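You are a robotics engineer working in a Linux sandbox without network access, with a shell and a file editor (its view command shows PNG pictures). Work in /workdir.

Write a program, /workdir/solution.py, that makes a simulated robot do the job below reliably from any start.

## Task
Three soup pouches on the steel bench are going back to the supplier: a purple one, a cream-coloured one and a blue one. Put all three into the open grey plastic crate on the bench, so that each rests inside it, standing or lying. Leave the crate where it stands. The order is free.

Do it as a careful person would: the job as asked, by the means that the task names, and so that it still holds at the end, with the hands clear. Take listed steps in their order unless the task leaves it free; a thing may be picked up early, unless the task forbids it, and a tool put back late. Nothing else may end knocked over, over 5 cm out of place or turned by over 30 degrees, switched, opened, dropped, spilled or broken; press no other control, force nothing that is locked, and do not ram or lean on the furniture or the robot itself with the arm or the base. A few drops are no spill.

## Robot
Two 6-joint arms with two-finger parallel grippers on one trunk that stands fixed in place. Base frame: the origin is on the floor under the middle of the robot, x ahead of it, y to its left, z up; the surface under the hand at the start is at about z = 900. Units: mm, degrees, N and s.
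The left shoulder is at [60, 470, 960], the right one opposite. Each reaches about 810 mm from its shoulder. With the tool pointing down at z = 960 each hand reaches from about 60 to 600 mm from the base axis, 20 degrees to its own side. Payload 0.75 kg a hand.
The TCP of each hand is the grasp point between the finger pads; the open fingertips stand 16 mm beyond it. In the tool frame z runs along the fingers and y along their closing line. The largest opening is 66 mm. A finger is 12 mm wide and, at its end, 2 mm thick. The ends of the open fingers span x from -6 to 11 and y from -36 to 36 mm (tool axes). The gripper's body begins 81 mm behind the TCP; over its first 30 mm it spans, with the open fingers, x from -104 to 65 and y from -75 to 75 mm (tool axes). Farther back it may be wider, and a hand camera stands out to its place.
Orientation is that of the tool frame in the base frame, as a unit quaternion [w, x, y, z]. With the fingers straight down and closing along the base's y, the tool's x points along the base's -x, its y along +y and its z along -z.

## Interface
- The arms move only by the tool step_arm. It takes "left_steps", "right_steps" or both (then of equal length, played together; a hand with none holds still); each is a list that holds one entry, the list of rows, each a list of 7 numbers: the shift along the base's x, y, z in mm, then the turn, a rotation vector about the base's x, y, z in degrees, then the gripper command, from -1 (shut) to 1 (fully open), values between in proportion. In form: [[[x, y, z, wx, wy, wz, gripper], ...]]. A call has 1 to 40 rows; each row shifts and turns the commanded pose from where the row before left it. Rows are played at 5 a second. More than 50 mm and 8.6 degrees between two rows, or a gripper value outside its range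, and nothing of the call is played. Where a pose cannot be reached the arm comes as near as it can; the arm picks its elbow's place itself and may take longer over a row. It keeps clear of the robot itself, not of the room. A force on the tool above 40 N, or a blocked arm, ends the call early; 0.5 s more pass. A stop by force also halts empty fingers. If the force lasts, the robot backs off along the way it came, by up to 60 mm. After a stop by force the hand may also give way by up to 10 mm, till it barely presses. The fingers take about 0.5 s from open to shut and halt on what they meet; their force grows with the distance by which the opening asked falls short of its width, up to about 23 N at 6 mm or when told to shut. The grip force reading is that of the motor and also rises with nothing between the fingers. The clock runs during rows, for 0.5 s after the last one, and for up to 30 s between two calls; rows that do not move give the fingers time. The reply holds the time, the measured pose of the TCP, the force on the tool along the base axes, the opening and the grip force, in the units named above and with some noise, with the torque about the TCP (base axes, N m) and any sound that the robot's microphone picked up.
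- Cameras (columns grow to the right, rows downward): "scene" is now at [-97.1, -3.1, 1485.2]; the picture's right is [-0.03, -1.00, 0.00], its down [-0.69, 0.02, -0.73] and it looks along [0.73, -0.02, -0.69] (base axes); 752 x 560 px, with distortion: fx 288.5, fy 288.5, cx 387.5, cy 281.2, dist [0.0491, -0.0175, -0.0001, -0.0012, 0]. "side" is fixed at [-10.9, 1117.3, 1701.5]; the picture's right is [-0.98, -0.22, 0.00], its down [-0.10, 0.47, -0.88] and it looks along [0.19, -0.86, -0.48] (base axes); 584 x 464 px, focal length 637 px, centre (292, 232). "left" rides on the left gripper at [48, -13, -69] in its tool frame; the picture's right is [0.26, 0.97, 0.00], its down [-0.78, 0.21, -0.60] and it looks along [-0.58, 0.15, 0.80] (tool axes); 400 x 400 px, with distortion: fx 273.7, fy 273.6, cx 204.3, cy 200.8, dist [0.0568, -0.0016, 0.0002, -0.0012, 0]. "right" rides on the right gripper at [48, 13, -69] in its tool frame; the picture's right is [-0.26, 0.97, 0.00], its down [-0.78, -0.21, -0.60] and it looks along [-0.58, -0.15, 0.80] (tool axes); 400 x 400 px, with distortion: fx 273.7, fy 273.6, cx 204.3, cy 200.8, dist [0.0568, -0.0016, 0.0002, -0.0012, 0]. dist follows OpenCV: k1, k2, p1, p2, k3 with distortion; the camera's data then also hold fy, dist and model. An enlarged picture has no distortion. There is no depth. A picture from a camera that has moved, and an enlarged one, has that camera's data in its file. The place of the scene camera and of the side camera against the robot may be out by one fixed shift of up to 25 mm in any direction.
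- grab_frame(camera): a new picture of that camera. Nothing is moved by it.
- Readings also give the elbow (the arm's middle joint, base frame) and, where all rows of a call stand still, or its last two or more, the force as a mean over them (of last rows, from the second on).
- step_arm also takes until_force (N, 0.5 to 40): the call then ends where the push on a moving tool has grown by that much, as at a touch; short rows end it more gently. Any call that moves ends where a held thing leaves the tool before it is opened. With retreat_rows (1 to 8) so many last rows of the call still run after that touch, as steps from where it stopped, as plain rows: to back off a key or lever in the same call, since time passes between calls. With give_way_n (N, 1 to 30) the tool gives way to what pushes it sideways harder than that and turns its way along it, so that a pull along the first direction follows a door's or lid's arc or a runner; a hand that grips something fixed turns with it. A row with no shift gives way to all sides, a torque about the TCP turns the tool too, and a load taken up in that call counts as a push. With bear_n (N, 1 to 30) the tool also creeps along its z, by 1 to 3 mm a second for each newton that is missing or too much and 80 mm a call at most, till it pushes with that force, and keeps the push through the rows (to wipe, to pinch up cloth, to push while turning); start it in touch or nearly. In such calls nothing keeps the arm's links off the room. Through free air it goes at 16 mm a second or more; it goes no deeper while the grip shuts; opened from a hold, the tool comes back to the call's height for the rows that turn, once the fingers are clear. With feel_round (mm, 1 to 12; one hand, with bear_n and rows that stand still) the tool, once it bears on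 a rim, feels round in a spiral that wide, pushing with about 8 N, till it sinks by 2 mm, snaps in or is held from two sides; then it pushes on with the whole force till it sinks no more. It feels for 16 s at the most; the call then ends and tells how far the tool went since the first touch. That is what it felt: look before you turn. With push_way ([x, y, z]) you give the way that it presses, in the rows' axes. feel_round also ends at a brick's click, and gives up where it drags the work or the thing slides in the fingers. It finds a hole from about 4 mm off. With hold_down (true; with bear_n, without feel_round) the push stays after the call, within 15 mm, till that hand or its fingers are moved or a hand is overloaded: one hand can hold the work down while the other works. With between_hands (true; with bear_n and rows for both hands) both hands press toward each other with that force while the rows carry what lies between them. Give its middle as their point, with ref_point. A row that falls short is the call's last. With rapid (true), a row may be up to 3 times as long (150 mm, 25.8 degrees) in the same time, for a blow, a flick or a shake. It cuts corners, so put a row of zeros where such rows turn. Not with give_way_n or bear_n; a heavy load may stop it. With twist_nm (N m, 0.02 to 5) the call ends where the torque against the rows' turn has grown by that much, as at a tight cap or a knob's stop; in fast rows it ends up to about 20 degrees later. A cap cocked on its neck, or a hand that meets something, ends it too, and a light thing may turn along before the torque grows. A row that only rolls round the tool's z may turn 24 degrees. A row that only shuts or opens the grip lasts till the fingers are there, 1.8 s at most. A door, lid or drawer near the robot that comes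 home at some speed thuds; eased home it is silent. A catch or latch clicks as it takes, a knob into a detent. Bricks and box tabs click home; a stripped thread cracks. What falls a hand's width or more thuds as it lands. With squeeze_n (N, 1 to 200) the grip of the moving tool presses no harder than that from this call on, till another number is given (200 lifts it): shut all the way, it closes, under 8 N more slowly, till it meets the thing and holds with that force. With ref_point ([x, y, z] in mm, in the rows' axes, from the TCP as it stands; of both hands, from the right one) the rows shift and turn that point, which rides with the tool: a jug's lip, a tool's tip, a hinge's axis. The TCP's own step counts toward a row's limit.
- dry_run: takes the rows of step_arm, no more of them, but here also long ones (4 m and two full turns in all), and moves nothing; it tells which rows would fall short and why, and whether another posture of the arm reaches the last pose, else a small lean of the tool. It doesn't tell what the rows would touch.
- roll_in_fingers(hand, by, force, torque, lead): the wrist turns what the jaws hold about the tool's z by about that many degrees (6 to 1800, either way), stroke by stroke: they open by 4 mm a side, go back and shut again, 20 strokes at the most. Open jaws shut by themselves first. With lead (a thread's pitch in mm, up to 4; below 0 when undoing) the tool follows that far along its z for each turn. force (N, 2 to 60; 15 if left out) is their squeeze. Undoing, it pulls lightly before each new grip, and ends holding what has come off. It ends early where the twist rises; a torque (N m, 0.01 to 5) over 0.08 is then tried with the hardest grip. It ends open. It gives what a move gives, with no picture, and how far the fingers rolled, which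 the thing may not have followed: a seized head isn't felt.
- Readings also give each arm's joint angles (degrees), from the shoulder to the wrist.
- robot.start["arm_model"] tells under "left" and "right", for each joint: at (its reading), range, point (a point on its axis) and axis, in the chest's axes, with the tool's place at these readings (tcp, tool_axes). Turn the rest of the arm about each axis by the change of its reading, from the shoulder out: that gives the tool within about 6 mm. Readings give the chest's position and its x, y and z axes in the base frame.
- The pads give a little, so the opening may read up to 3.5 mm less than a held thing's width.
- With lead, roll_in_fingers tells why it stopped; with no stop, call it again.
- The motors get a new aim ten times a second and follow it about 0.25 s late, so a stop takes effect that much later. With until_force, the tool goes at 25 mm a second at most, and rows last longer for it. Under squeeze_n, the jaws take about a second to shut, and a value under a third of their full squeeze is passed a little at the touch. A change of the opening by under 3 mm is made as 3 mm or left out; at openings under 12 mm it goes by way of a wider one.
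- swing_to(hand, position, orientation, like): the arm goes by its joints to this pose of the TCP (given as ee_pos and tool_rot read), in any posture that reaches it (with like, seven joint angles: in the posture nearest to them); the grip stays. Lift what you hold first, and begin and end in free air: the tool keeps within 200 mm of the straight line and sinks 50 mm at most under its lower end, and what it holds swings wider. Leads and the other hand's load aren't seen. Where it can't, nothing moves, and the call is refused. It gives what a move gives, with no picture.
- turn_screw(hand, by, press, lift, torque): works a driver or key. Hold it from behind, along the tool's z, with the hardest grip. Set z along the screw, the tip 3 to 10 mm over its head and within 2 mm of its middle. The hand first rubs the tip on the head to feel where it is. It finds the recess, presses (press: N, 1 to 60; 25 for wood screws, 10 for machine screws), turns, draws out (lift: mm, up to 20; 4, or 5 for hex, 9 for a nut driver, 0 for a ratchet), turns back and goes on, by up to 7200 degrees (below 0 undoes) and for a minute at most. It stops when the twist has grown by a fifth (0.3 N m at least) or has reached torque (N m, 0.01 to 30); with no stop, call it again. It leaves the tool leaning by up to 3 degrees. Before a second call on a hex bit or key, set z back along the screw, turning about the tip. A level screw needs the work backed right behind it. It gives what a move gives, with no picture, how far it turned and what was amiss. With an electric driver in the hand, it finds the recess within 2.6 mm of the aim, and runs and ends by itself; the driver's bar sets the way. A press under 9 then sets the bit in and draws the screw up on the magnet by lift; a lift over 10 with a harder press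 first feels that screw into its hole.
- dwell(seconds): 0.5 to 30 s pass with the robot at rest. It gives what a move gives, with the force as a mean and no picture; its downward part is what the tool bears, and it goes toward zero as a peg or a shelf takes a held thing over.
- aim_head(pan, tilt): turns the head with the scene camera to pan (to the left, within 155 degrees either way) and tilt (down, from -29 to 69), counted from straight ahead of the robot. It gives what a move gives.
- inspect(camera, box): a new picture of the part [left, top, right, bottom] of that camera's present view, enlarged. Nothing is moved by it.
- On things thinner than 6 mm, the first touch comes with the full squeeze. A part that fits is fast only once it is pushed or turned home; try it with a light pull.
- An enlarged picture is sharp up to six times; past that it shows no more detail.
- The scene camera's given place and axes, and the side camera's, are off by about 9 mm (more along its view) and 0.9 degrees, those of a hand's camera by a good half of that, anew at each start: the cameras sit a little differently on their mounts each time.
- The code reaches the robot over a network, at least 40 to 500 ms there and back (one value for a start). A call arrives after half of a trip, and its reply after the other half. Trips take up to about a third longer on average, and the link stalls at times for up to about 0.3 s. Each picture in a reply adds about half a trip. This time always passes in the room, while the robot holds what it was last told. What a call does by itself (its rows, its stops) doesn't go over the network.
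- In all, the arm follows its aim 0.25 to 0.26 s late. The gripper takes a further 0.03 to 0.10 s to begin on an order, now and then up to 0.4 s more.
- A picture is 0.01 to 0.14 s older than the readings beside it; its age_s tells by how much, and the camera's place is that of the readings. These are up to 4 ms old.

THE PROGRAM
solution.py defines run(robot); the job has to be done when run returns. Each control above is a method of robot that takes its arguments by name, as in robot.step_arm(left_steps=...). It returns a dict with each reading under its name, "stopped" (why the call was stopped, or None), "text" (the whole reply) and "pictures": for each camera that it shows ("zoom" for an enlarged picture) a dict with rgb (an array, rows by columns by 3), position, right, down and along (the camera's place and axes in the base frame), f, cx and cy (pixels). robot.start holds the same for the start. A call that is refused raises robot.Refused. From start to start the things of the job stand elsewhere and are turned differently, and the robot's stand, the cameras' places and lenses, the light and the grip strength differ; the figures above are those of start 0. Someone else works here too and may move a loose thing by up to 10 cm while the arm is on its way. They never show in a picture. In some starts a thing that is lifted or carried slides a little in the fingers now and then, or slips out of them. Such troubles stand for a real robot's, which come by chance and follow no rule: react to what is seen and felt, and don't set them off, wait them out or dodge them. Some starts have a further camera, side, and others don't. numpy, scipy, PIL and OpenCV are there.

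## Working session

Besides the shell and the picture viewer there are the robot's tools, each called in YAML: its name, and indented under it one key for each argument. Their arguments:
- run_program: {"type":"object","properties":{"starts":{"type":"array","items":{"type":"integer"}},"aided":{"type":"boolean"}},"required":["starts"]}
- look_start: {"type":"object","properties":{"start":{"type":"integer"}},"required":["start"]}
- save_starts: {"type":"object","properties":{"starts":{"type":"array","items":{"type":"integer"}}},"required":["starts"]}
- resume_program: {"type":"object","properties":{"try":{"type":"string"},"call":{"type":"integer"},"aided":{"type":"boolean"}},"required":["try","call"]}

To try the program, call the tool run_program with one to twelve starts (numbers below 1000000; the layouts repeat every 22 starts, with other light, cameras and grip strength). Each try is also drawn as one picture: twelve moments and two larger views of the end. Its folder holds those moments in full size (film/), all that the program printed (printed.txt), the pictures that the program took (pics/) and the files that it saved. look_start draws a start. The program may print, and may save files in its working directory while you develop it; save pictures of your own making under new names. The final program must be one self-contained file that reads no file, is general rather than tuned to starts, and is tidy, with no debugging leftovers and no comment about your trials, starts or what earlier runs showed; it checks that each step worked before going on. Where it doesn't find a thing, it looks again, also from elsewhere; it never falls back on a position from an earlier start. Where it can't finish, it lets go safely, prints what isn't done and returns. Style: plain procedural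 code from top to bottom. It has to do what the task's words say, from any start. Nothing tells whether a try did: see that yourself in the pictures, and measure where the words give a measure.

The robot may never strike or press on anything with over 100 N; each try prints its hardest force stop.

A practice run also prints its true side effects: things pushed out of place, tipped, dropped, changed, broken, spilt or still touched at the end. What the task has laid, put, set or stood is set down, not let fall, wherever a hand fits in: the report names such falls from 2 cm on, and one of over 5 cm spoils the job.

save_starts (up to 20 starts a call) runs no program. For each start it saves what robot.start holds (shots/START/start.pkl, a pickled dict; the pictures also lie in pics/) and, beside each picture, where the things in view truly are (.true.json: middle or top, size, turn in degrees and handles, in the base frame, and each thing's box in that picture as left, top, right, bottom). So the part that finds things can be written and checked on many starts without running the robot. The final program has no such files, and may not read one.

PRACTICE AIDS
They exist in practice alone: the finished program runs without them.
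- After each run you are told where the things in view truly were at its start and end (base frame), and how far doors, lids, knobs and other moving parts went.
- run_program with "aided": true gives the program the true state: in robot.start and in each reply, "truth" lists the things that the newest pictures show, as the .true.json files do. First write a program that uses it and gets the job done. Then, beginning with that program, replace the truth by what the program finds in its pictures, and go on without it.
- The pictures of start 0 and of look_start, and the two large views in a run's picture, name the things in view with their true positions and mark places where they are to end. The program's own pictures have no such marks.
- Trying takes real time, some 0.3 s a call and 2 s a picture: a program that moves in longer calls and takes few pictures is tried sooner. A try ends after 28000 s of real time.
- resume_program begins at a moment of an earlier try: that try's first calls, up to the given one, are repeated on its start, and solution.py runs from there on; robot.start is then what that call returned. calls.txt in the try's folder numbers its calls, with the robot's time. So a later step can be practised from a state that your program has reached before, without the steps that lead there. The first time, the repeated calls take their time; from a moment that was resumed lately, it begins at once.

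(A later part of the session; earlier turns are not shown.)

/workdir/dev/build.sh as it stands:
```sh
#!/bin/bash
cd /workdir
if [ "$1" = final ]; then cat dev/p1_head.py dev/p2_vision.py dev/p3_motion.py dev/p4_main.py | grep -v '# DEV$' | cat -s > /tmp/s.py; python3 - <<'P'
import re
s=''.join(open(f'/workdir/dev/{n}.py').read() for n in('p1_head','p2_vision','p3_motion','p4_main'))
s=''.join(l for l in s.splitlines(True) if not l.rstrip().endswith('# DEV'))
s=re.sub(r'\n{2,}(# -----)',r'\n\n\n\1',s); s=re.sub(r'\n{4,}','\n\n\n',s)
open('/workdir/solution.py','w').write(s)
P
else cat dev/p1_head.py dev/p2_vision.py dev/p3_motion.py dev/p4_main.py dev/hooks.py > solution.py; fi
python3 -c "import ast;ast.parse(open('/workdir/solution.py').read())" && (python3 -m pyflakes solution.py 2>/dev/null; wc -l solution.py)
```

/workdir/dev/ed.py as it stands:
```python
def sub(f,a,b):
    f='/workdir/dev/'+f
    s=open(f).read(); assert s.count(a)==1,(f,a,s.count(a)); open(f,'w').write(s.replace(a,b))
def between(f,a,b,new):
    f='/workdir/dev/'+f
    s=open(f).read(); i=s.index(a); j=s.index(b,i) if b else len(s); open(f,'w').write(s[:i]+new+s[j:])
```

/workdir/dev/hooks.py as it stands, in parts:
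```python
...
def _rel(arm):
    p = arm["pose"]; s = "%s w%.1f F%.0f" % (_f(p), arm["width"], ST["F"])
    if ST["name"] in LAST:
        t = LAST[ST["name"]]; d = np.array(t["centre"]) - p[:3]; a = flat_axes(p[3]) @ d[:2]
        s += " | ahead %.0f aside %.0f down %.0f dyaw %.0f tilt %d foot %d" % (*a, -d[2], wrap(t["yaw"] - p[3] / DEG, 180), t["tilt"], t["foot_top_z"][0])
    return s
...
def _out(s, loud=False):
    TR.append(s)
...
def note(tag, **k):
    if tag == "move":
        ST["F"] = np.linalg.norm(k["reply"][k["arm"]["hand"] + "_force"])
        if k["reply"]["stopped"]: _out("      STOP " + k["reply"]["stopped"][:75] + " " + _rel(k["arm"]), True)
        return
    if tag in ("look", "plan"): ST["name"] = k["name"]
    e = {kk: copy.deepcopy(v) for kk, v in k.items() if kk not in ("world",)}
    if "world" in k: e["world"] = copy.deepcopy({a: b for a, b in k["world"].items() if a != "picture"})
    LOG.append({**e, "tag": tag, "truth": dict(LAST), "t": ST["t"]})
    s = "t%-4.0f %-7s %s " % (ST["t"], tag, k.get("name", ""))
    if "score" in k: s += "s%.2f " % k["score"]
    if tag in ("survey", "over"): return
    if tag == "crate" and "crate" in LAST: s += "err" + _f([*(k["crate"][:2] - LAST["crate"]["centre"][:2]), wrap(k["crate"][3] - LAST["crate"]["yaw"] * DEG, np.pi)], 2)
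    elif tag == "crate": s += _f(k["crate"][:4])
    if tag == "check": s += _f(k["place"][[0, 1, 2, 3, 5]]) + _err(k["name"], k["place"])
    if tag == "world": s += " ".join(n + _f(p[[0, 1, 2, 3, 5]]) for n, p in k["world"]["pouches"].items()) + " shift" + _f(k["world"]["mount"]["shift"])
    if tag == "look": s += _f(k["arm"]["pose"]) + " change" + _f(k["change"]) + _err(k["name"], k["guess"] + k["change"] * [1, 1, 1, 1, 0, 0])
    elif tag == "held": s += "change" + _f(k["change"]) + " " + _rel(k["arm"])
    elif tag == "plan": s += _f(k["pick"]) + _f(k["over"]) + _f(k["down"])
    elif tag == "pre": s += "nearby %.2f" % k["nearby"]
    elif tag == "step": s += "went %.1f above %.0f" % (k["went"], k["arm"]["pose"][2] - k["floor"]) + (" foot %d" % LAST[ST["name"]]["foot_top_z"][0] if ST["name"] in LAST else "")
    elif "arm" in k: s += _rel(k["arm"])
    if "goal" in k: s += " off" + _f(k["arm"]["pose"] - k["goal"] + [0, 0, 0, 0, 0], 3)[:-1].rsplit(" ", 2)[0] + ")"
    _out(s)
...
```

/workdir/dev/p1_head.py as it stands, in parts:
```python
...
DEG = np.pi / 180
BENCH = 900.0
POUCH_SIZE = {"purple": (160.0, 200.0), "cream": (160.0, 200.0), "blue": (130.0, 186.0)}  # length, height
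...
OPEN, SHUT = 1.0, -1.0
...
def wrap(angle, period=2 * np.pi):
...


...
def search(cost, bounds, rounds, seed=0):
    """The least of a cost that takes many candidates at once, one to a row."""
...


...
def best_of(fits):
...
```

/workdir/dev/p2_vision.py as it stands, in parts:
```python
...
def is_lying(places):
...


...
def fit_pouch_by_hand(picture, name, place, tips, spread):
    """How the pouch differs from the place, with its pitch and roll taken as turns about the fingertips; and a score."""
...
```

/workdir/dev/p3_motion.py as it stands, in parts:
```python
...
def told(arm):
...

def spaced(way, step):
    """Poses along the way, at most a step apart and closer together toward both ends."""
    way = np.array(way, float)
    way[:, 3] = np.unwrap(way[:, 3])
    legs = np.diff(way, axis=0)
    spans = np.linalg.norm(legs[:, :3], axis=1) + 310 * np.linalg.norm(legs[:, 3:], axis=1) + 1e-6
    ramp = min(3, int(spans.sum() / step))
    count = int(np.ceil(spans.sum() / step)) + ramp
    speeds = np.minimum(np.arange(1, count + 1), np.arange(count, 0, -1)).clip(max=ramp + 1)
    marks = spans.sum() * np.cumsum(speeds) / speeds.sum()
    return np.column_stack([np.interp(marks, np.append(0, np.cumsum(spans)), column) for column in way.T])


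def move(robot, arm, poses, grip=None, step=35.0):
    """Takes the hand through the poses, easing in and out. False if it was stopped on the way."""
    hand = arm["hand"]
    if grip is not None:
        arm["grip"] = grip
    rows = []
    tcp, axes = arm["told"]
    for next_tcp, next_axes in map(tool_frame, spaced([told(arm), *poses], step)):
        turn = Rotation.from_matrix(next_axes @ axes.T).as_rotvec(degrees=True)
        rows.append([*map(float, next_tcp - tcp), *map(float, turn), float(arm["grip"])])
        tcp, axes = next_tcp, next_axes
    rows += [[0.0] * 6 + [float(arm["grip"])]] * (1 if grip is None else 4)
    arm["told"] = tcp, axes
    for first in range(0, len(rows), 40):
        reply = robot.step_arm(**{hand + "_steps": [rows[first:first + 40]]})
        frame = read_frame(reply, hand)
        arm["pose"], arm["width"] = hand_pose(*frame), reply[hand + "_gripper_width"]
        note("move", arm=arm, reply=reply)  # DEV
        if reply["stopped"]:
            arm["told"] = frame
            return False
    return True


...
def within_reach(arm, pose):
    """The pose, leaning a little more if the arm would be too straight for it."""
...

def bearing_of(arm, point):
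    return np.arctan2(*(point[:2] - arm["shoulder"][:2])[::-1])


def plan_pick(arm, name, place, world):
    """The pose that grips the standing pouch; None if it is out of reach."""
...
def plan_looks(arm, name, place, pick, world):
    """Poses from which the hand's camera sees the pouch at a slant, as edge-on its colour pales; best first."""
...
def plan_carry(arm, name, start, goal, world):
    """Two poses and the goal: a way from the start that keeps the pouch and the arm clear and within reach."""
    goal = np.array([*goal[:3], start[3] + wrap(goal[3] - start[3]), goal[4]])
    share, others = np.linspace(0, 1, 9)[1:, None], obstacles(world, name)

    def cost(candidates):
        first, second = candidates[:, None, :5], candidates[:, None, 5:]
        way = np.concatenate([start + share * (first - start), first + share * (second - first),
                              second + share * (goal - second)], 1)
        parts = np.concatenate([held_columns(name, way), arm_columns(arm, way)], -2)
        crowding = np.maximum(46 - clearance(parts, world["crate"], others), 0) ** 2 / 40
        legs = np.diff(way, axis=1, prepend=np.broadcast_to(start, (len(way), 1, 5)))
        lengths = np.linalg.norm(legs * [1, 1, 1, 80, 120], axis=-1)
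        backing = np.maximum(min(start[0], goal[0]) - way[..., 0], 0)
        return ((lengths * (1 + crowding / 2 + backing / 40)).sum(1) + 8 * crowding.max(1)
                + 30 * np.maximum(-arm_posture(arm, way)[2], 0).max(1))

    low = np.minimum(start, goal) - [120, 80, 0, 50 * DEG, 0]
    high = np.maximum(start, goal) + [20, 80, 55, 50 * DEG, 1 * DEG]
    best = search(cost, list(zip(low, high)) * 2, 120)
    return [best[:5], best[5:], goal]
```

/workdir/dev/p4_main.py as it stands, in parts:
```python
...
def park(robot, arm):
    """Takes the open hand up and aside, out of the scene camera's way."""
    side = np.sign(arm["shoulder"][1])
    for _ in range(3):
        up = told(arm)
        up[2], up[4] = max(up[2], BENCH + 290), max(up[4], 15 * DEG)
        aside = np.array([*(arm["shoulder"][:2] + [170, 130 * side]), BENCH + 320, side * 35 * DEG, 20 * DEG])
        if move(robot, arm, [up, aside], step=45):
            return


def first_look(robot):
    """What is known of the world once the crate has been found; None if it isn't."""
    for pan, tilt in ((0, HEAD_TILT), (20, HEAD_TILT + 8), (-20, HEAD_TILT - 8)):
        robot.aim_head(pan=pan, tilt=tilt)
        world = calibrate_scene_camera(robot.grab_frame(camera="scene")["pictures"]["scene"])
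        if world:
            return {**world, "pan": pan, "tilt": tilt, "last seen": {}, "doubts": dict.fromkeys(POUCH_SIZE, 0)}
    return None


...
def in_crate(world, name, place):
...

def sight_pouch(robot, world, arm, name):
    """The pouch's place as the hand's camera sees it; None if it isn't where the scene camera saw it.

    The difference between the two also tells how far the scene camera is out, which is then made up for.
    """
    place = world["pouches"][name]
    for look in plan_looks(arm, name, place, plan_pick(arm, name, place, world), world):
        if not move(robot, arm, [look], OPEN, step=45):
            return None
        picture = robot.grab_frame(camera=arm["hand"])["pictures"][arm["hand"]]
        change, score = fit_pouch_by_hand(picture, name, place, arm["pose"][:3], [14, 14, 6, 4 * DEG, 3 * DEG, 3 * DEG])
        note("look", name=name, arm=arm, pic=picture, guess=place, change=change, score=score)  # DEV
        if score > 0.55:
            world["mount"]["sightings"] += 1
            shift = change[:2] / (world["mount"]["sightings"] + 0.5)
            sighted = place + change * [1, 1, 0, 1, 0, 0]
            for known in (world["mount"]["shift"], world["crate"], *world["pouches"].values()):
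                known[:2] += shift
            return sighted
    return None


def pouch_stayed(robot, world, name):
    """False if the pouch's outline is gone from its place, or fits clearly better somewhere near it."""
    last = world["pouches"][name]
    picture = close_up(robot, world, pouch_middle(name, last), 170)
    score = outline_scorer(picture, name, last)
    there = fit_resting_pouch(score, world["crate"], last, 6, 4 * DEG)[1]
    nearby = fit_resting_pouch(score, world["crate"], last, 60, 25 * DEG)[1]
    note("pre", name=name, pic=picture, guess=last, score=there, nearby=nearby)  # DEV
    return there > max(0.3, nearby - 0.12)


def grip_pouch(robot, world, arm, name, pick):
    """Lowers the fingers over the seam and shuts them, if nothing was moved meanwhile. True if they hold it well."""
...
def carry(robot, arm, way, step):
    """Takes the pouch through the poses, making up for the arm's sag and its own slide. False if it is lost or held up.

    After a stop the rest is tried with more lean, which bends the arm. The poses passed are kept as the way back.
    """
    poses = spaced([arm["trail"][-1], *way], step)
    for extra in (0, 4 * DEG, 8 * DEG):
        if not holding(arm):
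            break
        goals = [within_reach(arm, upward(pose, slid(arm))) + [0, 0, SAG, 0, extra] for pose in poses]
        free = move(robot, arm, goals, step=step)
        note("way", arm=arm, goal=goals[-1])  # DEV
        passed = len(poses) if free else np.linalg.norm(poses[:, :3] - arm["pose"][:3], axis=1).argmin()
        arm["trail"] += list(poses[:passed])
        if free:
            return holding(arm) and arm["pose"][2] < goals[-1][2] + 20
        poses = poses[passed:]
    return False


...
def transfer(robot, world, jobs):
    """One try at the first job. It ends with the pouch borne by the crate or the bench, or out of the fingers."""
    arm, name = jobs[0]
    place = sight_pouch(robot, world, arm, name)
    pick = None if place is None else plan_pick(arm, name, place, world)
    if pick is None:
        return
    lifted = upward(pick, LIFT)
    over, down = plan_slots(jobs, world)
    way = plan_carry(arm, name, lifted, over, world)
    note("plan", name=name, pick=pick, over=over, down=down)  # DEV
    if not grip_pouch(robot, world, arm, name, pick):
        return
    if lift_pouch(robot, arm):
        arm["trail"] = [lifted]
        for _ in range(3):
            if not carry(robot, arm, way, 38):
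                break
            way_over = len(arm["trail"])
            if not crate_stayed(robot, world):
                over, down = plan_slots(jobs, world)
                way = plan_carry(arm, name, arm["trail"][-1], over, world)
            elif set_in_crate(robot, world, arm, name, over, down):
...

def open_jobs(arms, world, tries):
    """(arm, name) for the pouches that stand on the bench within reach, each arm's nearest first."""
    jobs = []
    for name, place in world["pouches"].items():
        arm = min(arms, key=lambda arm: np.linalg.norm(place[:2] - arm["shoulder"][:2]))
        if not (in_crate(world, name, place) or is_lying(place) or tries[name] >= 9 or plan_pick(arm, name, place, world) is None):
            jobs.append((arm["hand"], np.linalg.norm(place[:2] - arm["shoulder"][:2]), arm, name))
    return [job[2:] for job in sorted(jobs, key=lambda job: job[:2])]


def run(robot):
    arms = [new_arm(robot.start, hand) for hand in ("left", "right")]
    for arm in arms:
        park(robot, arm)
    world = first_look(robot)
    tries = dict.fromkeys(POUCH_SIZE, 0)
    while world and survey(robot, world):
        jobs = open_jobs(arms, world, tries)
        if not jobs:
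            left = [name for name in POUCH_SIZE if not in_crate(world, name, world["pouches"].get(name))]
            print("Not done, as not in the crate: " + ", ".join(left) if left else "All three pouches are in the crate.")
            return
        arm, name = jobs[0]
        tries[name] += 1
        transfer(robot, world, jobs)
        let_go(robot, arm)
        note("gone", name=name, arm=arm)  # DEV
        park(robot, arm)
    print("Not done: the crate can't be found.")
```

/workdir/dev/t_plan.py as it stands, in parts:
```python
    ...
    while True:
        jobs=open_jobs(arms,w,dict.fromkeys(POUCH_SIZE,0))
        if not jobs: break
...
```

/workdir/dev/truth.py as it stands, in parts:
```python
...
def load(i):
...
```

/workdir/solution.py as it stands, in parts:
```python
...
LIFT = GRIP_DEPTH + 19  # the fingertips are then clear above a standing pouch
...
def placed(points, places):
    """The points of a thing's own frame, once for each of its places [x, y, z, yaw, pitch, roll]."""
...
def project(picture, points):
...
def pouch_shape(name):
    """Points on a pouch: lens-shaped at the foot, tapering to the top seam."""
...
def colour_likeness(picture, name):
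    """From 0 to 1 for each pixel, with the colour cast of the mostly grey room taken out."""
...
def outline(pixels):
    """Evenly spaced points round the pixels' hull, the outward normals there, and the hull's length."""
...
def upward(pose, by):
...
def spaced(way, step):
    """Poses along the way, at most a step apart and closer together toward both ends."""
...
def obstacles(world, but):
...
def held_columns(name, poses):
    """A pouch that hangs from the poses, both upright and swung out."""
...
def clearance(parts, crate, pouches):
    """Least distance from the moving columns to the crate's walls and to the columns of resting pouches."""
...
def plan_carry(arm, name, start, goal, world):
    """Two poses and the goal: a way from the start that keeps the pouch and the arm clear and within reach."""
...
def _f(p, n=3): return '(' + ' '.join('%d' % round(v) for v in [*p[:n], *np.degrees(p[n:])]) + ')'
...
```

```bash
cd /workdir/runs && grep -v "step\|crate \|check" 027_start28/trace.txt | cut -c1-150 | head -60; grep -v "step\|crate \|check" 027_start28/trace.txt | cut -c1-150 | grep -A12 -m1 "look    purple"
```

```text
t9    calibration  s0.88 
t9    world    purple(391 266 900 148 0) cream(398 -358 900 149 0) blue(330 483 900 96 0) shift(0 0 5)
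t31   look    blue s0.60 (366 537 1140 -126 1) change(7 15 4 -1 -7 0) err(-7 12 4 0) tilt0
t31   plan    blue (337 498 1018 95 15)(416 -2 1234 -42 59)(444 -2 1030 -42 34)
t60   pre     blue s1.16 nearby 1.16
      STOP stopped in row 7 (left hand): the force on the tool passed its limit at 40  (334 495 1067 -165 5) w66.0 F12 | ahead -7 aside 11 down 81 dya
t67   gone    blue (338 496 1180 -165 4) w66.0 F19 | ahead -4 aside 12 down 187 dyaw 79 tilt 0 foot 900
t69   world    purple(395 277 900 150 0) cream(402 -349 900 150 0) blue(335 493 900 95 0) shift(4 10 5)
t72   look    blue s0.45 (342 496 1182 -170 10) change(-7 -9 3 0 1 1) err(-17 -2 3 1) tilt0
t78   look    blue s0.50 (262 486 1181 -86 9) change(1 10 -3 0 -2 -1) err(-9 16 -3 1) tilt0
t82   gone    blue (258 485 1220 -86 9) w66.0 F15 | ahead 4 aside 87 down 227 dyaw 0 tilt 0 foot 900
t87   world    purple(395 276 900 148 0) cream(403 -349 900 149 0) blue(335 493 900 95 0) shift(4 10 5)
t93   look    blue s0.46 (291 514 1210 -109 15) change(6 31 0 1 -5 5) err(-4 38 0 3) tilt0
t99   look    blue s0.91 (209 510 1212 -26 14) change(-10 5 9 1 -5 2) err(-19 12 9 2) tilt0
t99   plan    blue (326 498 1018 -84 15)(408 4 1234 -36 58)(437 1 1030 -36 33)
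t128  pre     blue s1.16 nearby 1.16
t137  shut    blue (322 496 1013 -66 29) w0.0 F10 | ahead 15 aside 21 down 20 dyaw -34 tilt 0 foot 900
t145  gone    blue (324 506 1125 -65 28) w66.0 F12 | ahead 23 aside 16 down 132 dyaw -37 tilt 0 foot 900
t151  world    purple(391 279 900 150 0) cream(399 -347 900 149 0) blue(335 502 900 80 0) shift(1 12 5)
t155  look    blue s0.27 (162 539 1272 54 28) change(13 13 3 -2 -4 -2) err(0 23 3 0) tilt0
t157  look    blue s0.25 (163 539 1270 56 28) change(14 13 2 -1 -4 -2) err(0 23 2 1) tilt0
t161  gone    blue (165 540 1272 56 28) w66.0 F14 | ahead 62 aside -178 down 279 dyaw 22 tilt 0 foot 900
t162  world    purple(391 278 900 148 0) cream(398 -347 900 149 0) blue(335 502 900 79 0) shift(1 12 5)
t165  look    blue s0.24 (168 539 1271 56 28) change(10 13 2 -1 -4 -3) err(-3 23 2 0) tilt0
t167  look    blue s0.21 (171 539 1270 57 28) change(10 10 3 -2 -4 -2) err(-3 19 3 -1) tilt0
t171  gone    blue (173 540 1272 58 28) w66.0 F13 | ahead 53 aside -174 down 279 dyaw 20 tilt 0 foot 900
t172  world    purple(391 279 900 150 0) cream(398 -347 900 149 0) blue(335 502 900 79 0) shift(1 12 5)
t176  look    blue s0.21 (175 539 1270 58 28) change(9 11 3 0 -3 -3) err(-4 21 3 0) tilt0
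t178  look    blue s0.19 (177 539 1269 59 28) change(11 15 1 0 -2 -3) err(-2 25 1 0) tilt0
t181  gone    blue (179 540 1271 59 27) w66.0 F15 | ahead 46 aside -170 down 278 dyaw 19 tilt 0 foot 900
t183  world    purple(391 279 900 150 0) cream(399 -347 900 149 0) blue(335 502 900 79 0) shift(1 12 5)
t186  look    blue s0.19 (182 539 1270 59 28) change(10 13 1 0 -3 -4) err(-3 22 1 0) tilt0
t188  look    blue s0.16 (184 540 1269 60 27) change(9 15 2 1 -2 -4) err(-4 24 2 2) tilt0
t192  gone    blue (186 541 1270 60 27) w66.0 F16 | ahead 38 aside -165 down 277 dyaw 18 tilt 0 foot 900
t193  world    purple(391 278 900 148 0) cream(399 -347 900 149 0) blue(335 502 900 79 0) shift(1 12 5)
t196  look    blue s0.16 (187 541 1271 60 28) change(6 -12 0 -3 3 -2) err(-7 -2 0 -3) tilt0
t199  look    blue s0.16 (195 543 1267 66 28) change(-2 4 0 0 5 -6) err(-15 14 0 1) tilt0
t203  gone    blue (196 544 1267 66 28) w66.0 F14 | ahead 13 aside -160 down 274 dyaw 12 tilt 0 foot 900
t204  world    purple(391 279 900 150 0) cream(399 -347 900 149 0) blue(335 502 900 79 0) shift(1 12 5)
t207  look    blue s0.16 (199 543 1267 66 28) change(-4 2 0 0 6 -5) err(-17 12 0 1) tilt0
t210  look    blue s0.17 (202 543 1266 68 28) change(-8 2 -1 1 8 -5) err(-21 12 -1 2) tilt0
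t213  gone    blue (203 545 1266 68 28) w66.0 F14 | ahead 6 aside -154 down 273 dyaw 10 tilt 0 foot 900
t214  world    purple(391 278 900 148 0) cream(399 -347 900 148 0) blue(335 502 900 79 0) shift(1 12 5)
t223  look    purple s0.39 (352 285 1183 -44 11) change(-9 4 -4 0 2 -4) err(-20 15 -4 -1) tilt0
t227  look    purple s0.92 (321 237 1182 14 12) change(13 -16 11 0 2 -4) err(2 -4 11 -1) tilt0
t227  plan    purple (404 263 1032 -32 15)(418 -13 1251 -24 71)(431 -5 1044 -24 38)
t248  pre     purple s1.10 nearby 1.10
t255  shut    purple (404 264 1036 -24 27) w21.6 F6 | ahead -3 aside 0 down 36 dyaw -4 tilt 0 foot 900
t261  lift     (402 264 1122 -24 26) w21.6 F22 | ahead -3 aside -2 down 37 dyaw -5 tilt 1 foot 984
t265  way      (401 96 1296 -7 57) w21.2 F2 | ahead 20 aside -0 down 39 dyaw -9 tilt 22 foot 1134 off(-17 108 33)
t266  way      (402 93 1282 -8 55) w21.2 F17 | ahead 18 aside 3 down 40 dyaw -9 tilt 19 foot 1120 off(-2 -170 150)
t310  gone    purple (390 112 1151 -7 56) w66.0 F9 | ahead 47 aside 15 down 151 dyaw -1 tilt 0 foot 900
t312  world    purple(437 131 900 -6 0) cream(402 -352 900 149 0) blue(338 498 900 80 0) shift(4 7 5)
t323  look    purple s1.87 (391 107 1308 -8 56) change(-27 -37 2 -2 2 -3) err(-28 -28 2 0) tilt0
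t323  plan    purple (411 94 1032 -8 30)(363 -53 1253 -73 65)(362 -53 1044 -73 35)
t340  pre     purple s0.66 nearby 0.66
t349  shut    purple (410 94 1130 -7 57) w0.0 F6 | ahead 25 aside 31 down 130 dyaw -1 tilt 0 foot 900
t357  gone    purple (394 97 1244 -7 57) w66.0 F3 | ahead 42 aside 30 down 244 dyaw -1 tilt 0 foot 900
t359  world    purple(429 123 900 -7 0) cream(397 -360 900 149 0) blue(333 489 900 79 0) shift(-2 -1 5)
t370  look    purple s1.96 (394 93 1298 -8 57) change(4 -23 -13 0 4 -7) err(-6 -22 -13 1) tilt0
t223  look    purple s0.39 (352 285 1183 -44 11) change(-9 4 -4 0 2 -4) err(-20 15 -4 -1) tilt0
t227  look    purple s0.92 (321 237 1182 14 12) change(13 -16 11 0 2 -4) err(2 -4 11 -1) tilt0
t227  plan    purple (404 263 1032 -32 15)(418 -13 1251 -24 71)(431 -5 1044 -24 38)
t248  pre     purple s1.10 nearby 1.10
t255  shut    purple (404 264 1036 -24 27) w21.6 F6 | ahead -3 aside 0 down 36 dyaw -4 tilt 0 foot 900
t261  lift     (402 264 1122 -24 26) w21.6 F22 | ahead -3 aside -2 down 37 dyaw -5 tilt 1 foot 984
t265  way      (401 96 1296 -7 57) w21.2 F2 | ahead 20 aside -0 down 39 dyaw -9 tilt 22 foot 1134 off(-17 108 33)
t266  way      (402 93 1282 -8 55) w21.2 F17 | ahead 18 aside 3 down 40 dyaw -9 tilt 19 foot 1120 off(-2 -170 150)
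t310  gone    purple (390 112 1151 -7 56) w66.0 F9 | ahead 47 aside 15 down 151 dyaw -1 tilt 0 foot 900
t312  world    purple(437 131 900 -6 0) cream(402 -352 900 149 0) blue(338 498 900 80 0) shift(4 7 5)
t323  look    purple s1.87 (391 107 1308 -8 56) change(-27 -37 2 -2 2 -3) err(-28 -28 2 0) tilt0
t323  plan    purple (411 94 1032 -8 30)(363 -53 1253 -73 65)(362 -53 1044 -73 35)
t340  pre     purple s0.66 nearby 0.66
```

```bash
cd /workdir/runs && ls | sed 's/_start.*//' | uniq -c | tr '\n' ' '; echo; grep -H "left the tool" */printed.txt | sed 's/stopped in //; s/the held thing left the tool; the commanded.\{0,3\}(/(/; s/printed.txt: *STOP//' | cut -c1-150 | head -50
```

```text
      1 003       2 004       2 005       2 006       4 007       2 008       6 009      12 010       1 011       3 012       8 013       8 014       1 015       6 016      12 017       1 018       1 019       1 020       4 021       6 022       3 023       6 024       1 025       1 026       8 027 
003_start0/printed.txt:   t 11.6 [ 365.1 -429.  1123.4] z [ 0.674 -0.181 -0.716] y [ 0.246  0.969 -0.014] F [-1.9, -3.5, -4.4] T [0.17, -0.25, 0.18] w
007_start26/ row 7 (left hand): the held thing left the tool; the commanded pose is now the measured one
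007_start26/ row 8 (left hand): the held thing left the tool; the commanded pose is now the measured one
009_start12/ row 7 (left hand): the held thing left the tool; the commanded pose is now the measured o
010_start16/ row 11 (left hand): (398 353 1156 31 26) w0.0 F2 | ahead 55 aside 180 down 240 dyaw -26 tilt 99 foot 873
010_start23/ row 12 (right hand): (387 -433 1165 -44 26) w0.0 F5 | ahead -7 aside -132 down 248 dyaw -17 tilt 98 foot 875
014_start15/ row 9 (left hand): (405 243 1128 -11 20) w0.0 F5 | ahead -6 aside 154 down 212 dyaw -2 tilt 98 foot 871
014_start26/ row 9 (left hand): (311 359 1113 -45 20) w0.0 F5 | ahead -21 aside 19 down 120 dyaw 58 tilt 0 foot 900
017_start15/ row 8 (left hand): (441 378 1106 -105 21) w0.0 F2 | ahead -217 aside 58 down 185 dyaw 86 tilt 95 foot 873
017_start26/ row 9 (left hand): (323 357 1110 -45 20) w0.0 F4 | ahead -95 aside 174 down 189 dyaw 52 tilt 95 foot 873
017_start26/ row 10 (left hand): (403 -86 1160 -60 59) w0.0 F4 | ahead -43 aside -6 down 148 dyaw 18 tilt 0 foot 912
017_start3/ row 8 (left hand): (400 290 1129 37 20) w0.0 F2 | ahead 109 aside -111 down 201 dyaw 41 tilt 91 foot 894
018_start15/printed.txt:64.8 (441 378 1107 -105 21) w0.0 F22 | ahead -30 aside 22 down 114 dyaw -14 tilt 0 foot 900 STOP row 8 (left hand): the held t
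019_start15/printed.txt:64.7 (441 378 1107 -105 21) w13.6 F0 | ahead -217 aside 58 down 186 dyaw 86 tilt 95 foot 873 STOP row 8 (left hand): the held 
020_start26/printed.txt:65.1 (323 357 1110 -45 20) w7.9 F0 | ahead -96 aside 174 down 189 dyaw 52 tilt 95 foot 873 STOP row 9 (left hand): the held th
024_start26/ row 8 (left hand): (439 -41 1152 -39 55) w0.0 F13 | ahead 156 aside -75 down 219 dyaw 37 tilt 95 foot 885
024_start4/ row 25 (left hand): (324 356 1110 -45 15) w0.0 F4 | ahead -43 aside -5 down 117 dyaw -43 tilt 0 foot 900
025_start26/ row 2 (left hand): (427 -47 1181 -39 59) w0.0 F12 | ahead 170 aside -86 down 248 dyaw 40 tilt 95 foot 885
027_start25/ row 18 (right hand): (479 -252 1266 39 43) w0.0 F19 | ahead -219 aside 82 down 379 dyaw 55 tilt 129 foot 795
027_start39/ row 10 (left hand): (383 392 1229 -96 32) w0.0 F2 | ahead 19 aside 0 down 236 dyaw 5 tilt 0 foot 900
```

```bash
cd /workdir && cat > /tmp/lk.py <<'E'
import sys,pickle; sys.path.insert(0,'.')
from solution import *
ims=[]
L=[e for e in pickle.load(open('runs/027_start48/log.pkl','rb')) if e['tag']=='look'][:2]+[e for e in pickle.load(open('runs/027_start28/log.pkl','rb')) if e['tag']=='look'][:1]
for e in L:
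    p=e['pic']; im=np.ascontiguousarray(p['rgb']).copy(); pl=e['guess']+e['change']; tips=e['arm']['pose'][:3]
    sl=Rotation.from_euler('ZYX',pl[3:])*Rotation.from_euler('Z',-pl[3]); pl[:3]=tips+sl.apply(pl[:3]-tips)
    pts,_,_=outline(project(p,placed(pouch_shape(e['name']),pl[None]))[0])
    for u in pts: cv2.circle(im,tuple(int(v) for v in u),1,(255,255,0),-1)
    lk=cv2.cvtColor((255*colour_likeness(p,e['name'])).astype(np.uint8),cv2.COLOR_GRAY2RGB)
    ims.append(np.vstack([im,lk]))
cv2.imwrite('dev/a.png',np.hstack(ims)[...,::-1])
E
python3 /tmp/lk.py
```

```text
(no output)
```

View /workdir/dev/a.png

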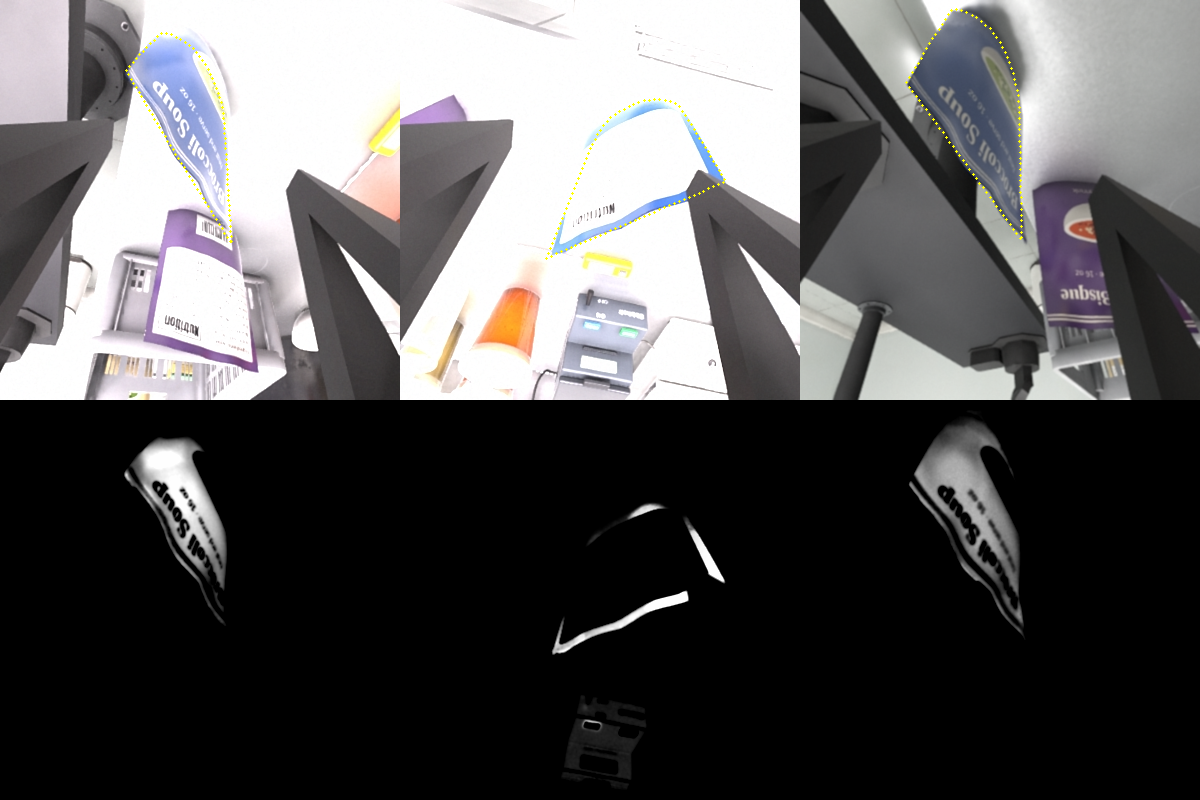

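```bash
cd /workdir/runs && python3 - <<'E'
import glob,re,os
for run in ('010','013','014','017','024','027'):
    for d in sorted(glob.glob(run+'_start*'),key=lambda s:int(s.split('start')[1])):
        f=d+'/trace.txt' if os.path.exists(d+'/trace.txt') else d+'/printed.txt'
        out=[];cur=None
        for l in open(f):
            m=re.search(r'\b(shut|lift|way|touch|held|over)\b.*? w(\d+\.\d)',l)
            if not m or 'STOP' in l: continue
            w=float(m[2])
            if m[1]=='shut': cur=[l.split()[2][0]+'%.1f'%w]; out.append(cur); last=w
            elif cur is not None and last-w>0.55: cur.append('%s%.1f'%(m[1][0],w)); last=w
        s=' | '.join(' '.join(c) for c in out)
        if any(len(c)>1 for c in out): print(d[:3],d.split('start')[1],s[:170])
        else: print(d[:3],d.split('start')[1],'-',end='; ')
    print()
E
```

```text
010 13 -; 010 14 b14.3 w13.7 t12.4 | p15.5 w14.9 | c12.2
010 15 b11.7 | p12.0 w11.0 | c12.2 t11.5
010 16 b14.5 w0.0 | p14.2 l7.6 | c11.2 w10.2
010 17 -; 010 18 b14.6 t14.0 | p14.0 | c13.7
010 19 b14.4 | p16.0 | p15.2 t14.6 | c13.6
010 20 p12.5 w11.7 | b13.8 w13.1 | c13.6
010 21 p12.2 w11.2 w9.3 | b12.8 l7.0 | b12.8 w12.2 | c12.2 w11.5 w10.9
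010 23 b15.1 t14.5 | p14.5 w13.9 w12.8 | c12.2 w0.0
010 25 p14.4 t13.6 | b16.0 | c14.0 l12.4
010 26 b11.5 t10.8 | p11.0 | p11.8 w10.8 | c11.5 l4.8 | c11.5

013 2 -; 013 12 -; 013 14 -; 013 16 -; 013 20 -; 013 21 -; 013 23 -; 013 26 -; 
014 11 -; 014 14 b17.4 w16.8 | p18.9 | c14.7 w12.8
014 15 b20.5 w12.4 | b16.1 w15.2 | p14.7 w0.0 | c14.7 w14.0
014 16 b17.8 w17.2 t16.5 | p17.2 w16.2 w14.9 | c15.2 w14.2
014 18 b16.8 w16.2 | p18.8 t18.2 | c16.8
014 19 b16.2 t15.6 | p18.0 t17.2 | c16.8 t15.6
014 23 b18.0 | p19.1 t18.0 | c15.4
014 26 b14.4 w7.4 w6.2 | b15.6 w8.4 | b15.4 w0.0 | b17.5 w16.8 | p16.3 | c14.6 w13.9

017 0 b19.1 w17.5 | p16.3 w15.4 | c15.4 t14.7
017 1 b17.5 l13.6 | b17.4 l12.4 | b16.8 w16.0 | p17.8 l17.2 | c13.4 w12.0
017 2 b19.1 w17.6 | p15.1 | c17.3 l11.2 | c17.6 w16.6
017 3 p17.2 l0.0 | b20.8 w20.0 | c18.0 w17.2
017 4 b15.3 l12.7 | b16.1 w15.1 | p15.0 w14.3 | c15.6 w14.6
017 5 b17.7 | p16.5 w15.9 | c15.9
017 12 b18.6 w16.3 t15.6 | p16.3 l15.6 w13.7 | c16.7 w16.0
017 13 b17.2 | p16.4 t15.6 | c16.8
017 15 b20.5 l0.0 | p15.4 l14.7 w12.7 | c15.0
017 17 b17.3 t16.6 | p17.4 t16.0 | c14.7
017 21 p14.7 l14.1 | b16.6 l12.8 | b15.7 w14.4 | c15.7 w14.1
017 26 b15.6 l0.0 | p14.4 w13.4 w0.0 | c15.6 l13.7

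024 3 p21.8 | b22.6 w21.2 t19.8 | c22.0 w21.2 t20.4
024 4 b21.1 l0.0 | b20.5 | p19.6 w18.5 t17.8 | c20.5 w19.8 t19.2
024 11 p19.9 | b21.4 | c20.4 t19.7
024 15 b20.5 w19.1 | p18.2 t17.5 | c19.1 w17.2
024 19 b20.8 w20.2 | p20.0 | c20.4 t19.8
024 26 b19.9 w0.0 | p18.2 w17.3 w16.3 | c18.7 t18.0

027 11 p19.3 | b21.6 t20.7 | c19.9 t19.3
027 25 p20.8 w20.0 t18.8 | b23.2 w20.8 | c20.8 l19.6 w0.0
027 28 -; 027 30 b19.2 | p19.0 w17.3 | c21.4 w20.8
027 35 b20.2 w19.5 | p20.5 w19.2 | c20.0 l17.0 w15.8
027 36 b20.8 | p20.8 | c18.2 t17.5
027 39 b20.7 l20.0 w0.0 | b20.5 | p19.6 w16.8 | c18.2 l17.5 w16.8
027 48 p21.2 l17.6 | p19.2 w18.4 t17.6 | c20.0 t19.2
```

```bash
cd /workdir/runs/027_start25 && ls film; tail -22 calls.txt | tr '\n' ';'; cd /workdir; python3 - <<'E'
import sys,pickle; sys.path.insert(0,'.')
from solution import *
from solution import _f
L=pickle.load(open('runs/027_start25/log.pkl','rb'))
w=[e for e in L if e['tag']=='world'][2]['world']; p=[e for e in L if e['tag']=='plan'][2]; arm=[e for e in L if e['tag']=='lift'][2]['arm']
w['pouches'].pop('cream')
way=plan_carry(arm,'cream',upward(p['pick'],LIFT),p['over'],w)
P=spaced([upward(p['pick'],LIFT)]+way,38); P=spaced([arm['pose']]+list(P+[0,0,12+5,0,0]),38)
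for i,q in enumerate(P): print(i+1,_f(q),'%.0f'%clearance(held_columns('cream',q-[0,0,17,0,0]),w['crate'],obstacles(w,'cream')))
E
```

```text
00_0s.png
01_14s.png
02_53s.png
03_67s.png
04_80s.png
05_101s.png
06_124s.png
07_145s.png
08_171s.png
09_193s.png
10_222s.png
11_242s.png
69 193.2 s grab_frame;70 193.5 s inspect;71 196.6 s step_arm;72 197.6 s step_arm;73 199.5 s step_arm;74 205.7 s step_arm;75 209.9 s step_arm;76 211.5 s step_arm;77 213.3 s step_arm;78 214.8 s step_arm;79 216.6 s step_arm;80 221.9 s step_arm;81 222.1 s grab_frame;82 222.5 s inspect;83 223.1 s inspect;84 228.2 s inspect;85 228.7 s inspect;86 233.7 s inspect;87 235.5 s aim_head;88 235.7 s grab_frame;89 235.8 s inspect;90 242.1 s inspect;1 (419 -444 1132 82 15) 119
2 (421 -440 1142 81 16) 115
3 (424 -431 1150 78 17) 108
4 (428 -420 1162 75 19) 99
5 (432 -409 1173 71 21) 90
6 (435 -398 1184 68 22) 81
7 (439 -387 1195 64 24) 72
8 (443 -375 1207 61 26) 64
9 (447 -364 1218 57 28) 56
10 (451 -353 1229 54 29) 49
11 (454 -342 1241 50 31) 46
12 (458 -331 1252 47 33) 46
13 (462 -315 1261 44 35) 46
14 (467 -294 1265 43 38) 46
15 (472 -272 1269 41 40) 50
16 (476 -250 1272 40 42) 49
17 (481 -229 1276 39 45) 45
18 (486 -207 1279 37 47) 47
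19 (491 -184 1277 36 50) 47
20 (496 -162 1274 35 52) 59
21 (499 -145 1272 34 54) 63
22 (502 -133 1270 33 55) 57
23 (503 -127 1270 33 55) 55
```

```bash
cd /workdir && sed -n 9,22p runs/027_start28/calls.txt | tr '\n' ';'; python3 - <<'E'
import pickle
s=pickle.load(open('/workdir/shots/0/start.pkl','rb'))
print(s['arm_model']['left']['range'])
E
cat > solution.py <<'E'
import numpy as np
def run(robot):
    def show(r): print(r["text"][:r["text"].find("left_ee_pos")][:600].replace("\n", " / "), r["stopped"], r["left_ee_pos"], r["left_tool_rot"], r["left_joint angles"], [k for k in r if "right" not in k and "left" not in k])
    show(robot.start)
    show(robot.step_arm(left_steps=[[[0, 0, 4, 0, 0, 0, 1]] * 10]))
    show(robot.step_arm(left_steps=[[[0, 0, 0, 0, 0, -6, 1]] * 15]))
    show(robot.step_arm(left_steps=[[[0, 0, 0, 0, 0, 6, 1]] * 15]))
    r = robot.step_arm(left_steps=[[[20, 0, 0, 0, 0, 0, 1]] * 15]); show(r); print(r["text"][-700:])
    show(robot.step_arm(left_steps=[[[-20, 0, 0, 0, 0, 0, 1]] * 15]))
E
```

```text
9 31.0 s step_arm;10 31.2 s grab_frame;11 57.6 s step_arm;12 58.6 s step_arm;13 59.8 s step_arm;14 60.0 s grab_frame;15 60.3 s inspect;16 62.9 s step_arm;17 65.6 s step_arm;18 67.3 s step_arm;19 68.6 s step_arm;20 68.8 s grab_frame;21 69.1 s inspect;22 69.8 s inspect;[[-175.0, 175.0], [-104.0, 70.0], [0.0, 0.0], [2.0, 178.0], [-175.0, 175.0], [-105.0, 126.0], [-175.0, 175.0]]
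```

resume_program:
  try: "027_start28"
  call: 10

```text
start 28: the program ran to its end; ended at 45 s after 5 calls; force stops 0; side effects: none; picture: runs/028_start28/film.png
truly, at the start (base frame, mm): pepper bisque pouch middle [402.0, 267.0, 1000.0], turned 149.0 degrees; returns crate middle [490.0, -60.0, 985.0], turned -174.0 degrees; spinach soup pouch middle [415.0, -370.0, 1000.0], turned -30.0 degrees; broccoli soup pouch middle [344.0, 486.0, 993.0], turned 95.0 degrees; thermometer key middle [630.0, 520.0, 919.0], slid to -0.0 (shut 0.0, open 2.0); probe thermometer middle [630.0, 430.0, 909.0], turned -90.0 degrees; sponge middle [628.0, -390.0, 916.0]
truly, at the end (base frame, mm): pepper bisque pouch middle [402.0, 267.0, 1000.0], turned 149.0 degrees; returns crate middle [490.0, -60.0, 985.0], turned -174.0 degrees; spinach soup pouch middle [415.0, -370.0, 1000.0], turned -30.0 degrees; broccoli soup pouch middle [344.0, 486.0, 993.0], turned 95.0 degrees
truly, parts that move: thermometer key slides from 0 (shut) to 2 (open) mm: -0 at the start, -0 to -0 on the way, -0 at the end; printer switch turns from -24 (shut) to 24 (open) degrees: -24 at the start, -24 to -24 on the way, -24 at the end; print key slides from 0 (shut) to 2 (open) mm: -0 at the start, -0 to -0 on the way, -0 at the end; feed key slides from 0 (shut) to 2 (open) mm: -0 at the start, -0 to -0 on the way, -0 at the end; shop scale tare button slides from 0 (shut) to 2 (open) mm: -0 at the start, -0 to -0 on the way, -0 at the end
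take None [366.1, 536.7, 1154.4] [0.001, 0.891, 0.455, -0.011] [-12.5, -5.4, 0.0, 77.9, 0.4, 108.6, -138.3] ['stopped', 'text', 'time', 'chest position', 'chest axes', 'head pan, tilt', 'taken', 'pictures', 'arm_model']
time: 34.0 /  None [367.3, 536.7, 1192.0] [0.0, 0.891, 0.454, -0.012] [-12.4, -2.2, 0.0, 66.6, 0.3, 116.8, -138.3] ['stopped', 'text', 'time', 'chest position', 'chest axes', 'head pan, tilt', 'pictures']
time: 36.0 /  None [367.3, 536.0, 1192.9] [-0.002, 0.989, 0.148, -0.013] [-12.0, -2.0, 0.0, 66.2, -0.3, 117.2, -175.2] ['stopped', 'text', 'time', 'chest position', 'chest axes', 'head pan, tilt', 'pictures']
time: 39.8 /  None [369.8, 535.7, 1192.5] [-0.002, 0.599, 0.801, -0.01] [-12.4, -1.7, 0.0, 65.9, 0.6, 116.9, -85.7] ['stopped', 'text', 'time', 'chest position', 'chest axes', 'head pan, tilt', 'pictures']
time: 41.5 /  None [461.4, 536.3, 1190.2] [-0.001, 0.596, 0.803, -0.01] [-9.7, 21.1, 0.0, 34.0, 0.9, 125.8, -82.5] ['stopped', 'text', 'time', 'chest position', 'chest axes', 'head pan, tilt', 'pictures']
0.0, 34.0, 0.9, 125.8, -82.5]
left_elbow: [221.0, 498.0, 1218.2]
left hand out of reach, approached as far as the arm can: row 5 (row 5: joint 5 at its end (1 is at the shoulder); short by 8.0 mm and 0.0 degrees)
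right_ee_pos: [226.5, -597.7, 1234.0]
right_tool_rot: [0.166, 0.294, 0.94, -0.052]
right_force: [1.1, -1.0, 0.9]
right_ft_torque: [0.04, -0.06, 0.02]
right_gripper_width: 66.0
right_grip_force: 0.1
right_joint angles: [-38.8, -30.9, 0.0, 85.6, 1.4, 105.5, -3.5]
right_elbow: [-19.7, -405.1, 1248.1]
left joints allow a turn about the tool's z of: [90.0, -250.0]
chest position: [0.2, 0.0, 959.9]
chest axes: [[1.0, 0.0, 0.0], [0.0, 1.0, 0.0], [0.0, 0.0, 1.0]]
head pan, tilt: [0.0, 45.1]
time: 45.2 /  None [163.1, 536.5, 1196.0] [0.004, 0.598, 0.801, -0.004] [-33.9, -36.5, 0.0, 94.4, 0.7, 122.4, -107.0] ['stopped', 'text', 'time', 'chest position', 'chest axes', 'head pan, tilt', 'pictures']
```

```bash
cd /workdir/dev && cat > /tmp/e.py <<'E'
from ed import *
between('p3_motion.py','def spaced(','    legs = np.diff(way','''def bearing_of(arm, points):
    return np.arctan2(points[..., 1] - arm["shoulder"][1], points[..., 0] - arm["shoulder"][0])


def unwound(arm, poses):
    """The poses with their headings counted round the arm's bearing, as the wrist can't turn through its opposite."""
    poses = np.array(poses, float)
    poses[:, 3] = bearing_of(arm, poses) + wrap(poses[:, 3] - bearing_of(arm, poses))
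    return poses


def spaced(arm, way, step):
    """Poses along the way, at most a step apart and closer together toward both ends."""
    way = unwound(arm, way)
''')
sub('p3_motion.py','''def bearing_of(arm, point):
    return np.arctan2(*(point[:2] - arm["shoulder"][:2])[::-1])


''','')
sub('p3_motion.py','spaced([told(arm), *poses], step)','spaced(arm, [told(arm), *poses], step)')
sub('p3_motion.py','False if it was stopped on the way."""','False if it was stopped or fell short."""')
sub('p3_motion.py','''    arm["told"] = tcp, axes
    for first in''','''    arm["told"] = tcp, axes
    for first in''')
sub('p3_motion.py','''        if reply["stopped"]:
            arm["told"] = frame
            return False
    return True
''','''        astray = first + 40 >= len(rows) and np.linalg.norm(frame[0] - tcp) + 100 * np.linalg.norm(frame[1] - axes) > 60
        if reply["stopped"] or "out of reach" in reply["text"] or astray:
            note("short", arm=arm, reply=reply, astray=astray)  # DEV
            arm["told"] = frame
            return False
    return True
''')
sub('p3_motion.py','''    goal = np.array([*goal[:3], start[3] + wrap(goal[3] - start[3]), goal[4]])
''','''    start, goal = unwound(arm, [start, goal])
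''')
sub('p4_main.py','poses = spaced([arm["trail"][-1], *way], step)','poses = spaced(arm, [arm["trail"][-1], *way], step)')
between('p4_main.py','    for _ in range(3):\n        up = told(arm)','def first_look','''    aside = np.array([*(arm["shoulder"][:2] + [170, 130 * side]), BENCH + 320, side * 35 * DEG, 20 * DEG])
    for extra in (0, 6 * DEG, 12 * DEG):
        up = told(arm)
        up[2], up[4] = max(up[2], BENCH + 290), max(up[4], 15 * DEG) + extra
        if move(robot, arm, [within_reach(arm, up), aside], step=45):
            return


''')
between('p4_main.py','def sight_pouch(','def pouch_stayed(','''def sight_pouch(robot, world, arm, name):
    """The pouch's place as the hand's camera sees it; None if it isn't seen where the scene camera saw it.

    The difference between the two also tells how far the scene camera is out, which is then made up for.
    """
    place, fits = world["pouches"][name], []
    for look in plan_looks(arm, name, place, plan_pick(arm, name, place, world), world):
        if move(robot, arm, [look], OPEN, step=45):
            picture = robot.grab_frame(camera=arm["hand"])["pictures"][arm["hand"]]
            fits.append(fit_pouch_by_hand(picture, name, place, arm["pose"][:3], [14, 14, 6, 4 * DEG, 3 * DEG, 3 * DEG]))
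            note("look", name=name, arm=arm, pic=picture, guess=place, change=fits[-1][0], score=fits[-1][1])  # DEV
            if fits[-1][1] > 0.55:
                break
    if not fits or best_of(fits)[1] < 0.35:
        return None
    change, mount = best_of(fits)[0], world["mount"]
    sighted, shift = place + change * [1, 1, 0, 1, 0, 0], change[:2] / (mount["sightings"] + 1.5)
    world["mount"] = {**mount, "shift": mount["shift"] + [*shift, 0], "sightings": mount["sightings"] + 1}
    for known in (world["crate"], *world["pouches"].values()):
        known[:2] += shift
    return sighted


''')
sub('p4_main.py','''    arm, name = jobs[0]
    place = sight_pouch(robot, world, arm, name)
''','''    (arm, name), mount = jobs[0], world["mount"]
    place = sight_pouch(robot, world, arm, name)
    if place is None and world["tries"][name] > 1:  # the scene camera has seen it there anew, and has to do alone
        place = world["pouches"][name]
''')
sub('p4_main.py','''    if not grip_pouch(robot, world, arm, name, pick):
        return
''','''    if not grip_pouch(robot, world, arm, name, pick):
        world["mount"] = mount
        return
''')
sub('p4_main.py','def open_jobs(arms, world, tries):','def open_jobs(arms, world):')
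sub('p4_main.py','''        if not (in_crate(world, name, place) or is_lying(place) or tries[name] >= 9 or plan_pick(arm, name, place, world) is None):
''','''        standing = not in_crate(world, name, place) and not is_lying(place)
        if standing and world["tries"][name] < 9 and plan_pick(arm, name, place, world) is not None:
''')
sub('p4_main.py','''    tries = dict.fromkeys(POUCH_SIZE, 0)
''','')
sub('p4_main.py','open_jobs(arms, world, tries)','open_jobs(arms, world)')
sub('p4_main.py','        tries[name] += 1','        world["tries"][name] += 1')
sub('p4_main.py','''"last seen": {}, "doubts": dict.fromkeys(POUCH_SIZE, 0)}''','''"last seen": {},
                    "tries": dict.fromkeys(POUCH_SIZE, 0), "doubts": dict.fromkeys(POUCH_SIZE, 0)}''')
sub('hooks.py','''    if tag in ("look", "plan"): ST''','''    if tag == "short":
        if not k["reply"]["stopped"]: _out("      SHORT astray=%s " % k["astray"] + " ".join(l[-90:] for l in k["reply"]["text"].splitlines() if "reach" in l) + _rel(k["arm"]), True)
        return
    if tag in ("look", "plan"): ST''')
sub('t_plan.py',"open_jobs(arms,w,dict.fromkeys(POUCH_SIZE,0))","open_jobs(arms,{**w,'tries':dict.fromkeys(POUCH_SIZE,0)})")
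E
PYTHONPATH=. python3 /tmp/e.py && cd /workdir && dev/build.sh && python3 - <<'E'
import glob,numpy as np
from PIL import Image
R=[]
for d in sorted(glob.glob('/workdir/runs/0[012]*_start*')):
    for h in ('left','right'):
        f=sorted(glob.glob(f'{d}/pics/*_{h}.png'))[1:2]
        if f: a=np.array(Image.open(f[0])); R.append((int(d.split('start')[1]),h[0],round(float((a.min(2)>=250).mean()),2),int(np.median(a))))
R={r[:2]:r for r in R}.values()
print(len(R),sorted(R,key=lambda r:-r[2])[:14], sorted(R,key=lambda r:r[3])[:4])
S=[]
for d in sorted(glob.glob('/workdir/runs/0[012]*_start*')):
    try:
        for l in open(d+'/trace.txt'):
            if ' look ' in l and 'start28' not in d: S.append((float(l.split()[3][1:]),l.split()[2][0],d.split('/')[-1]))
    except FileNotFoundError: pass
print(len(S),[s for s in sorted(S) if 'start48' not in s[2]][:12])
E
```

```text
1022 solution.py
62 [(48, 'l', 0.4, 223), (23, 'l', 0.09, 114), (36, 'l', 0.09, 92), (7, 'r', 0.08, 76), (7, 'l', 0.07, 82), (9, 'r', 0.06, 146), (15, 'r', 0.06, 102), (10, 'l', 0.05, 112), (11, 'r', 0.05, 109), (8, 'l', 0.05, 95), (1, 'l', 0.04, 94), (3, 'r', 0.04, 104), (36, 'r', 0.04, 140), (11, 'l', 0.03, 111)] [(2, 'r', 0.0, 72), (14, 'l', 0.0, 73), (30, 'l', 0.03, 75), (6, 'l', 0.02, 76)]
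174 [(0.62, 'b', '027_start30'), (0.64, 'b', '010_start13'), (0.64, 'b', '017_start13'), (0.64, 'b', '027_start36'), (0.64, 'p', '017_start15'), (0.66, 'b', '024_start4'), (0.66, 'c', '010_start17'), (0.66, 'p', '014_start15'), (0.66, 'p', '027_start30'), (0.67, 'b', '014_start14'), (0.67, 'b', '017_start4'), (0.67, 'p', '010_start13')]
```

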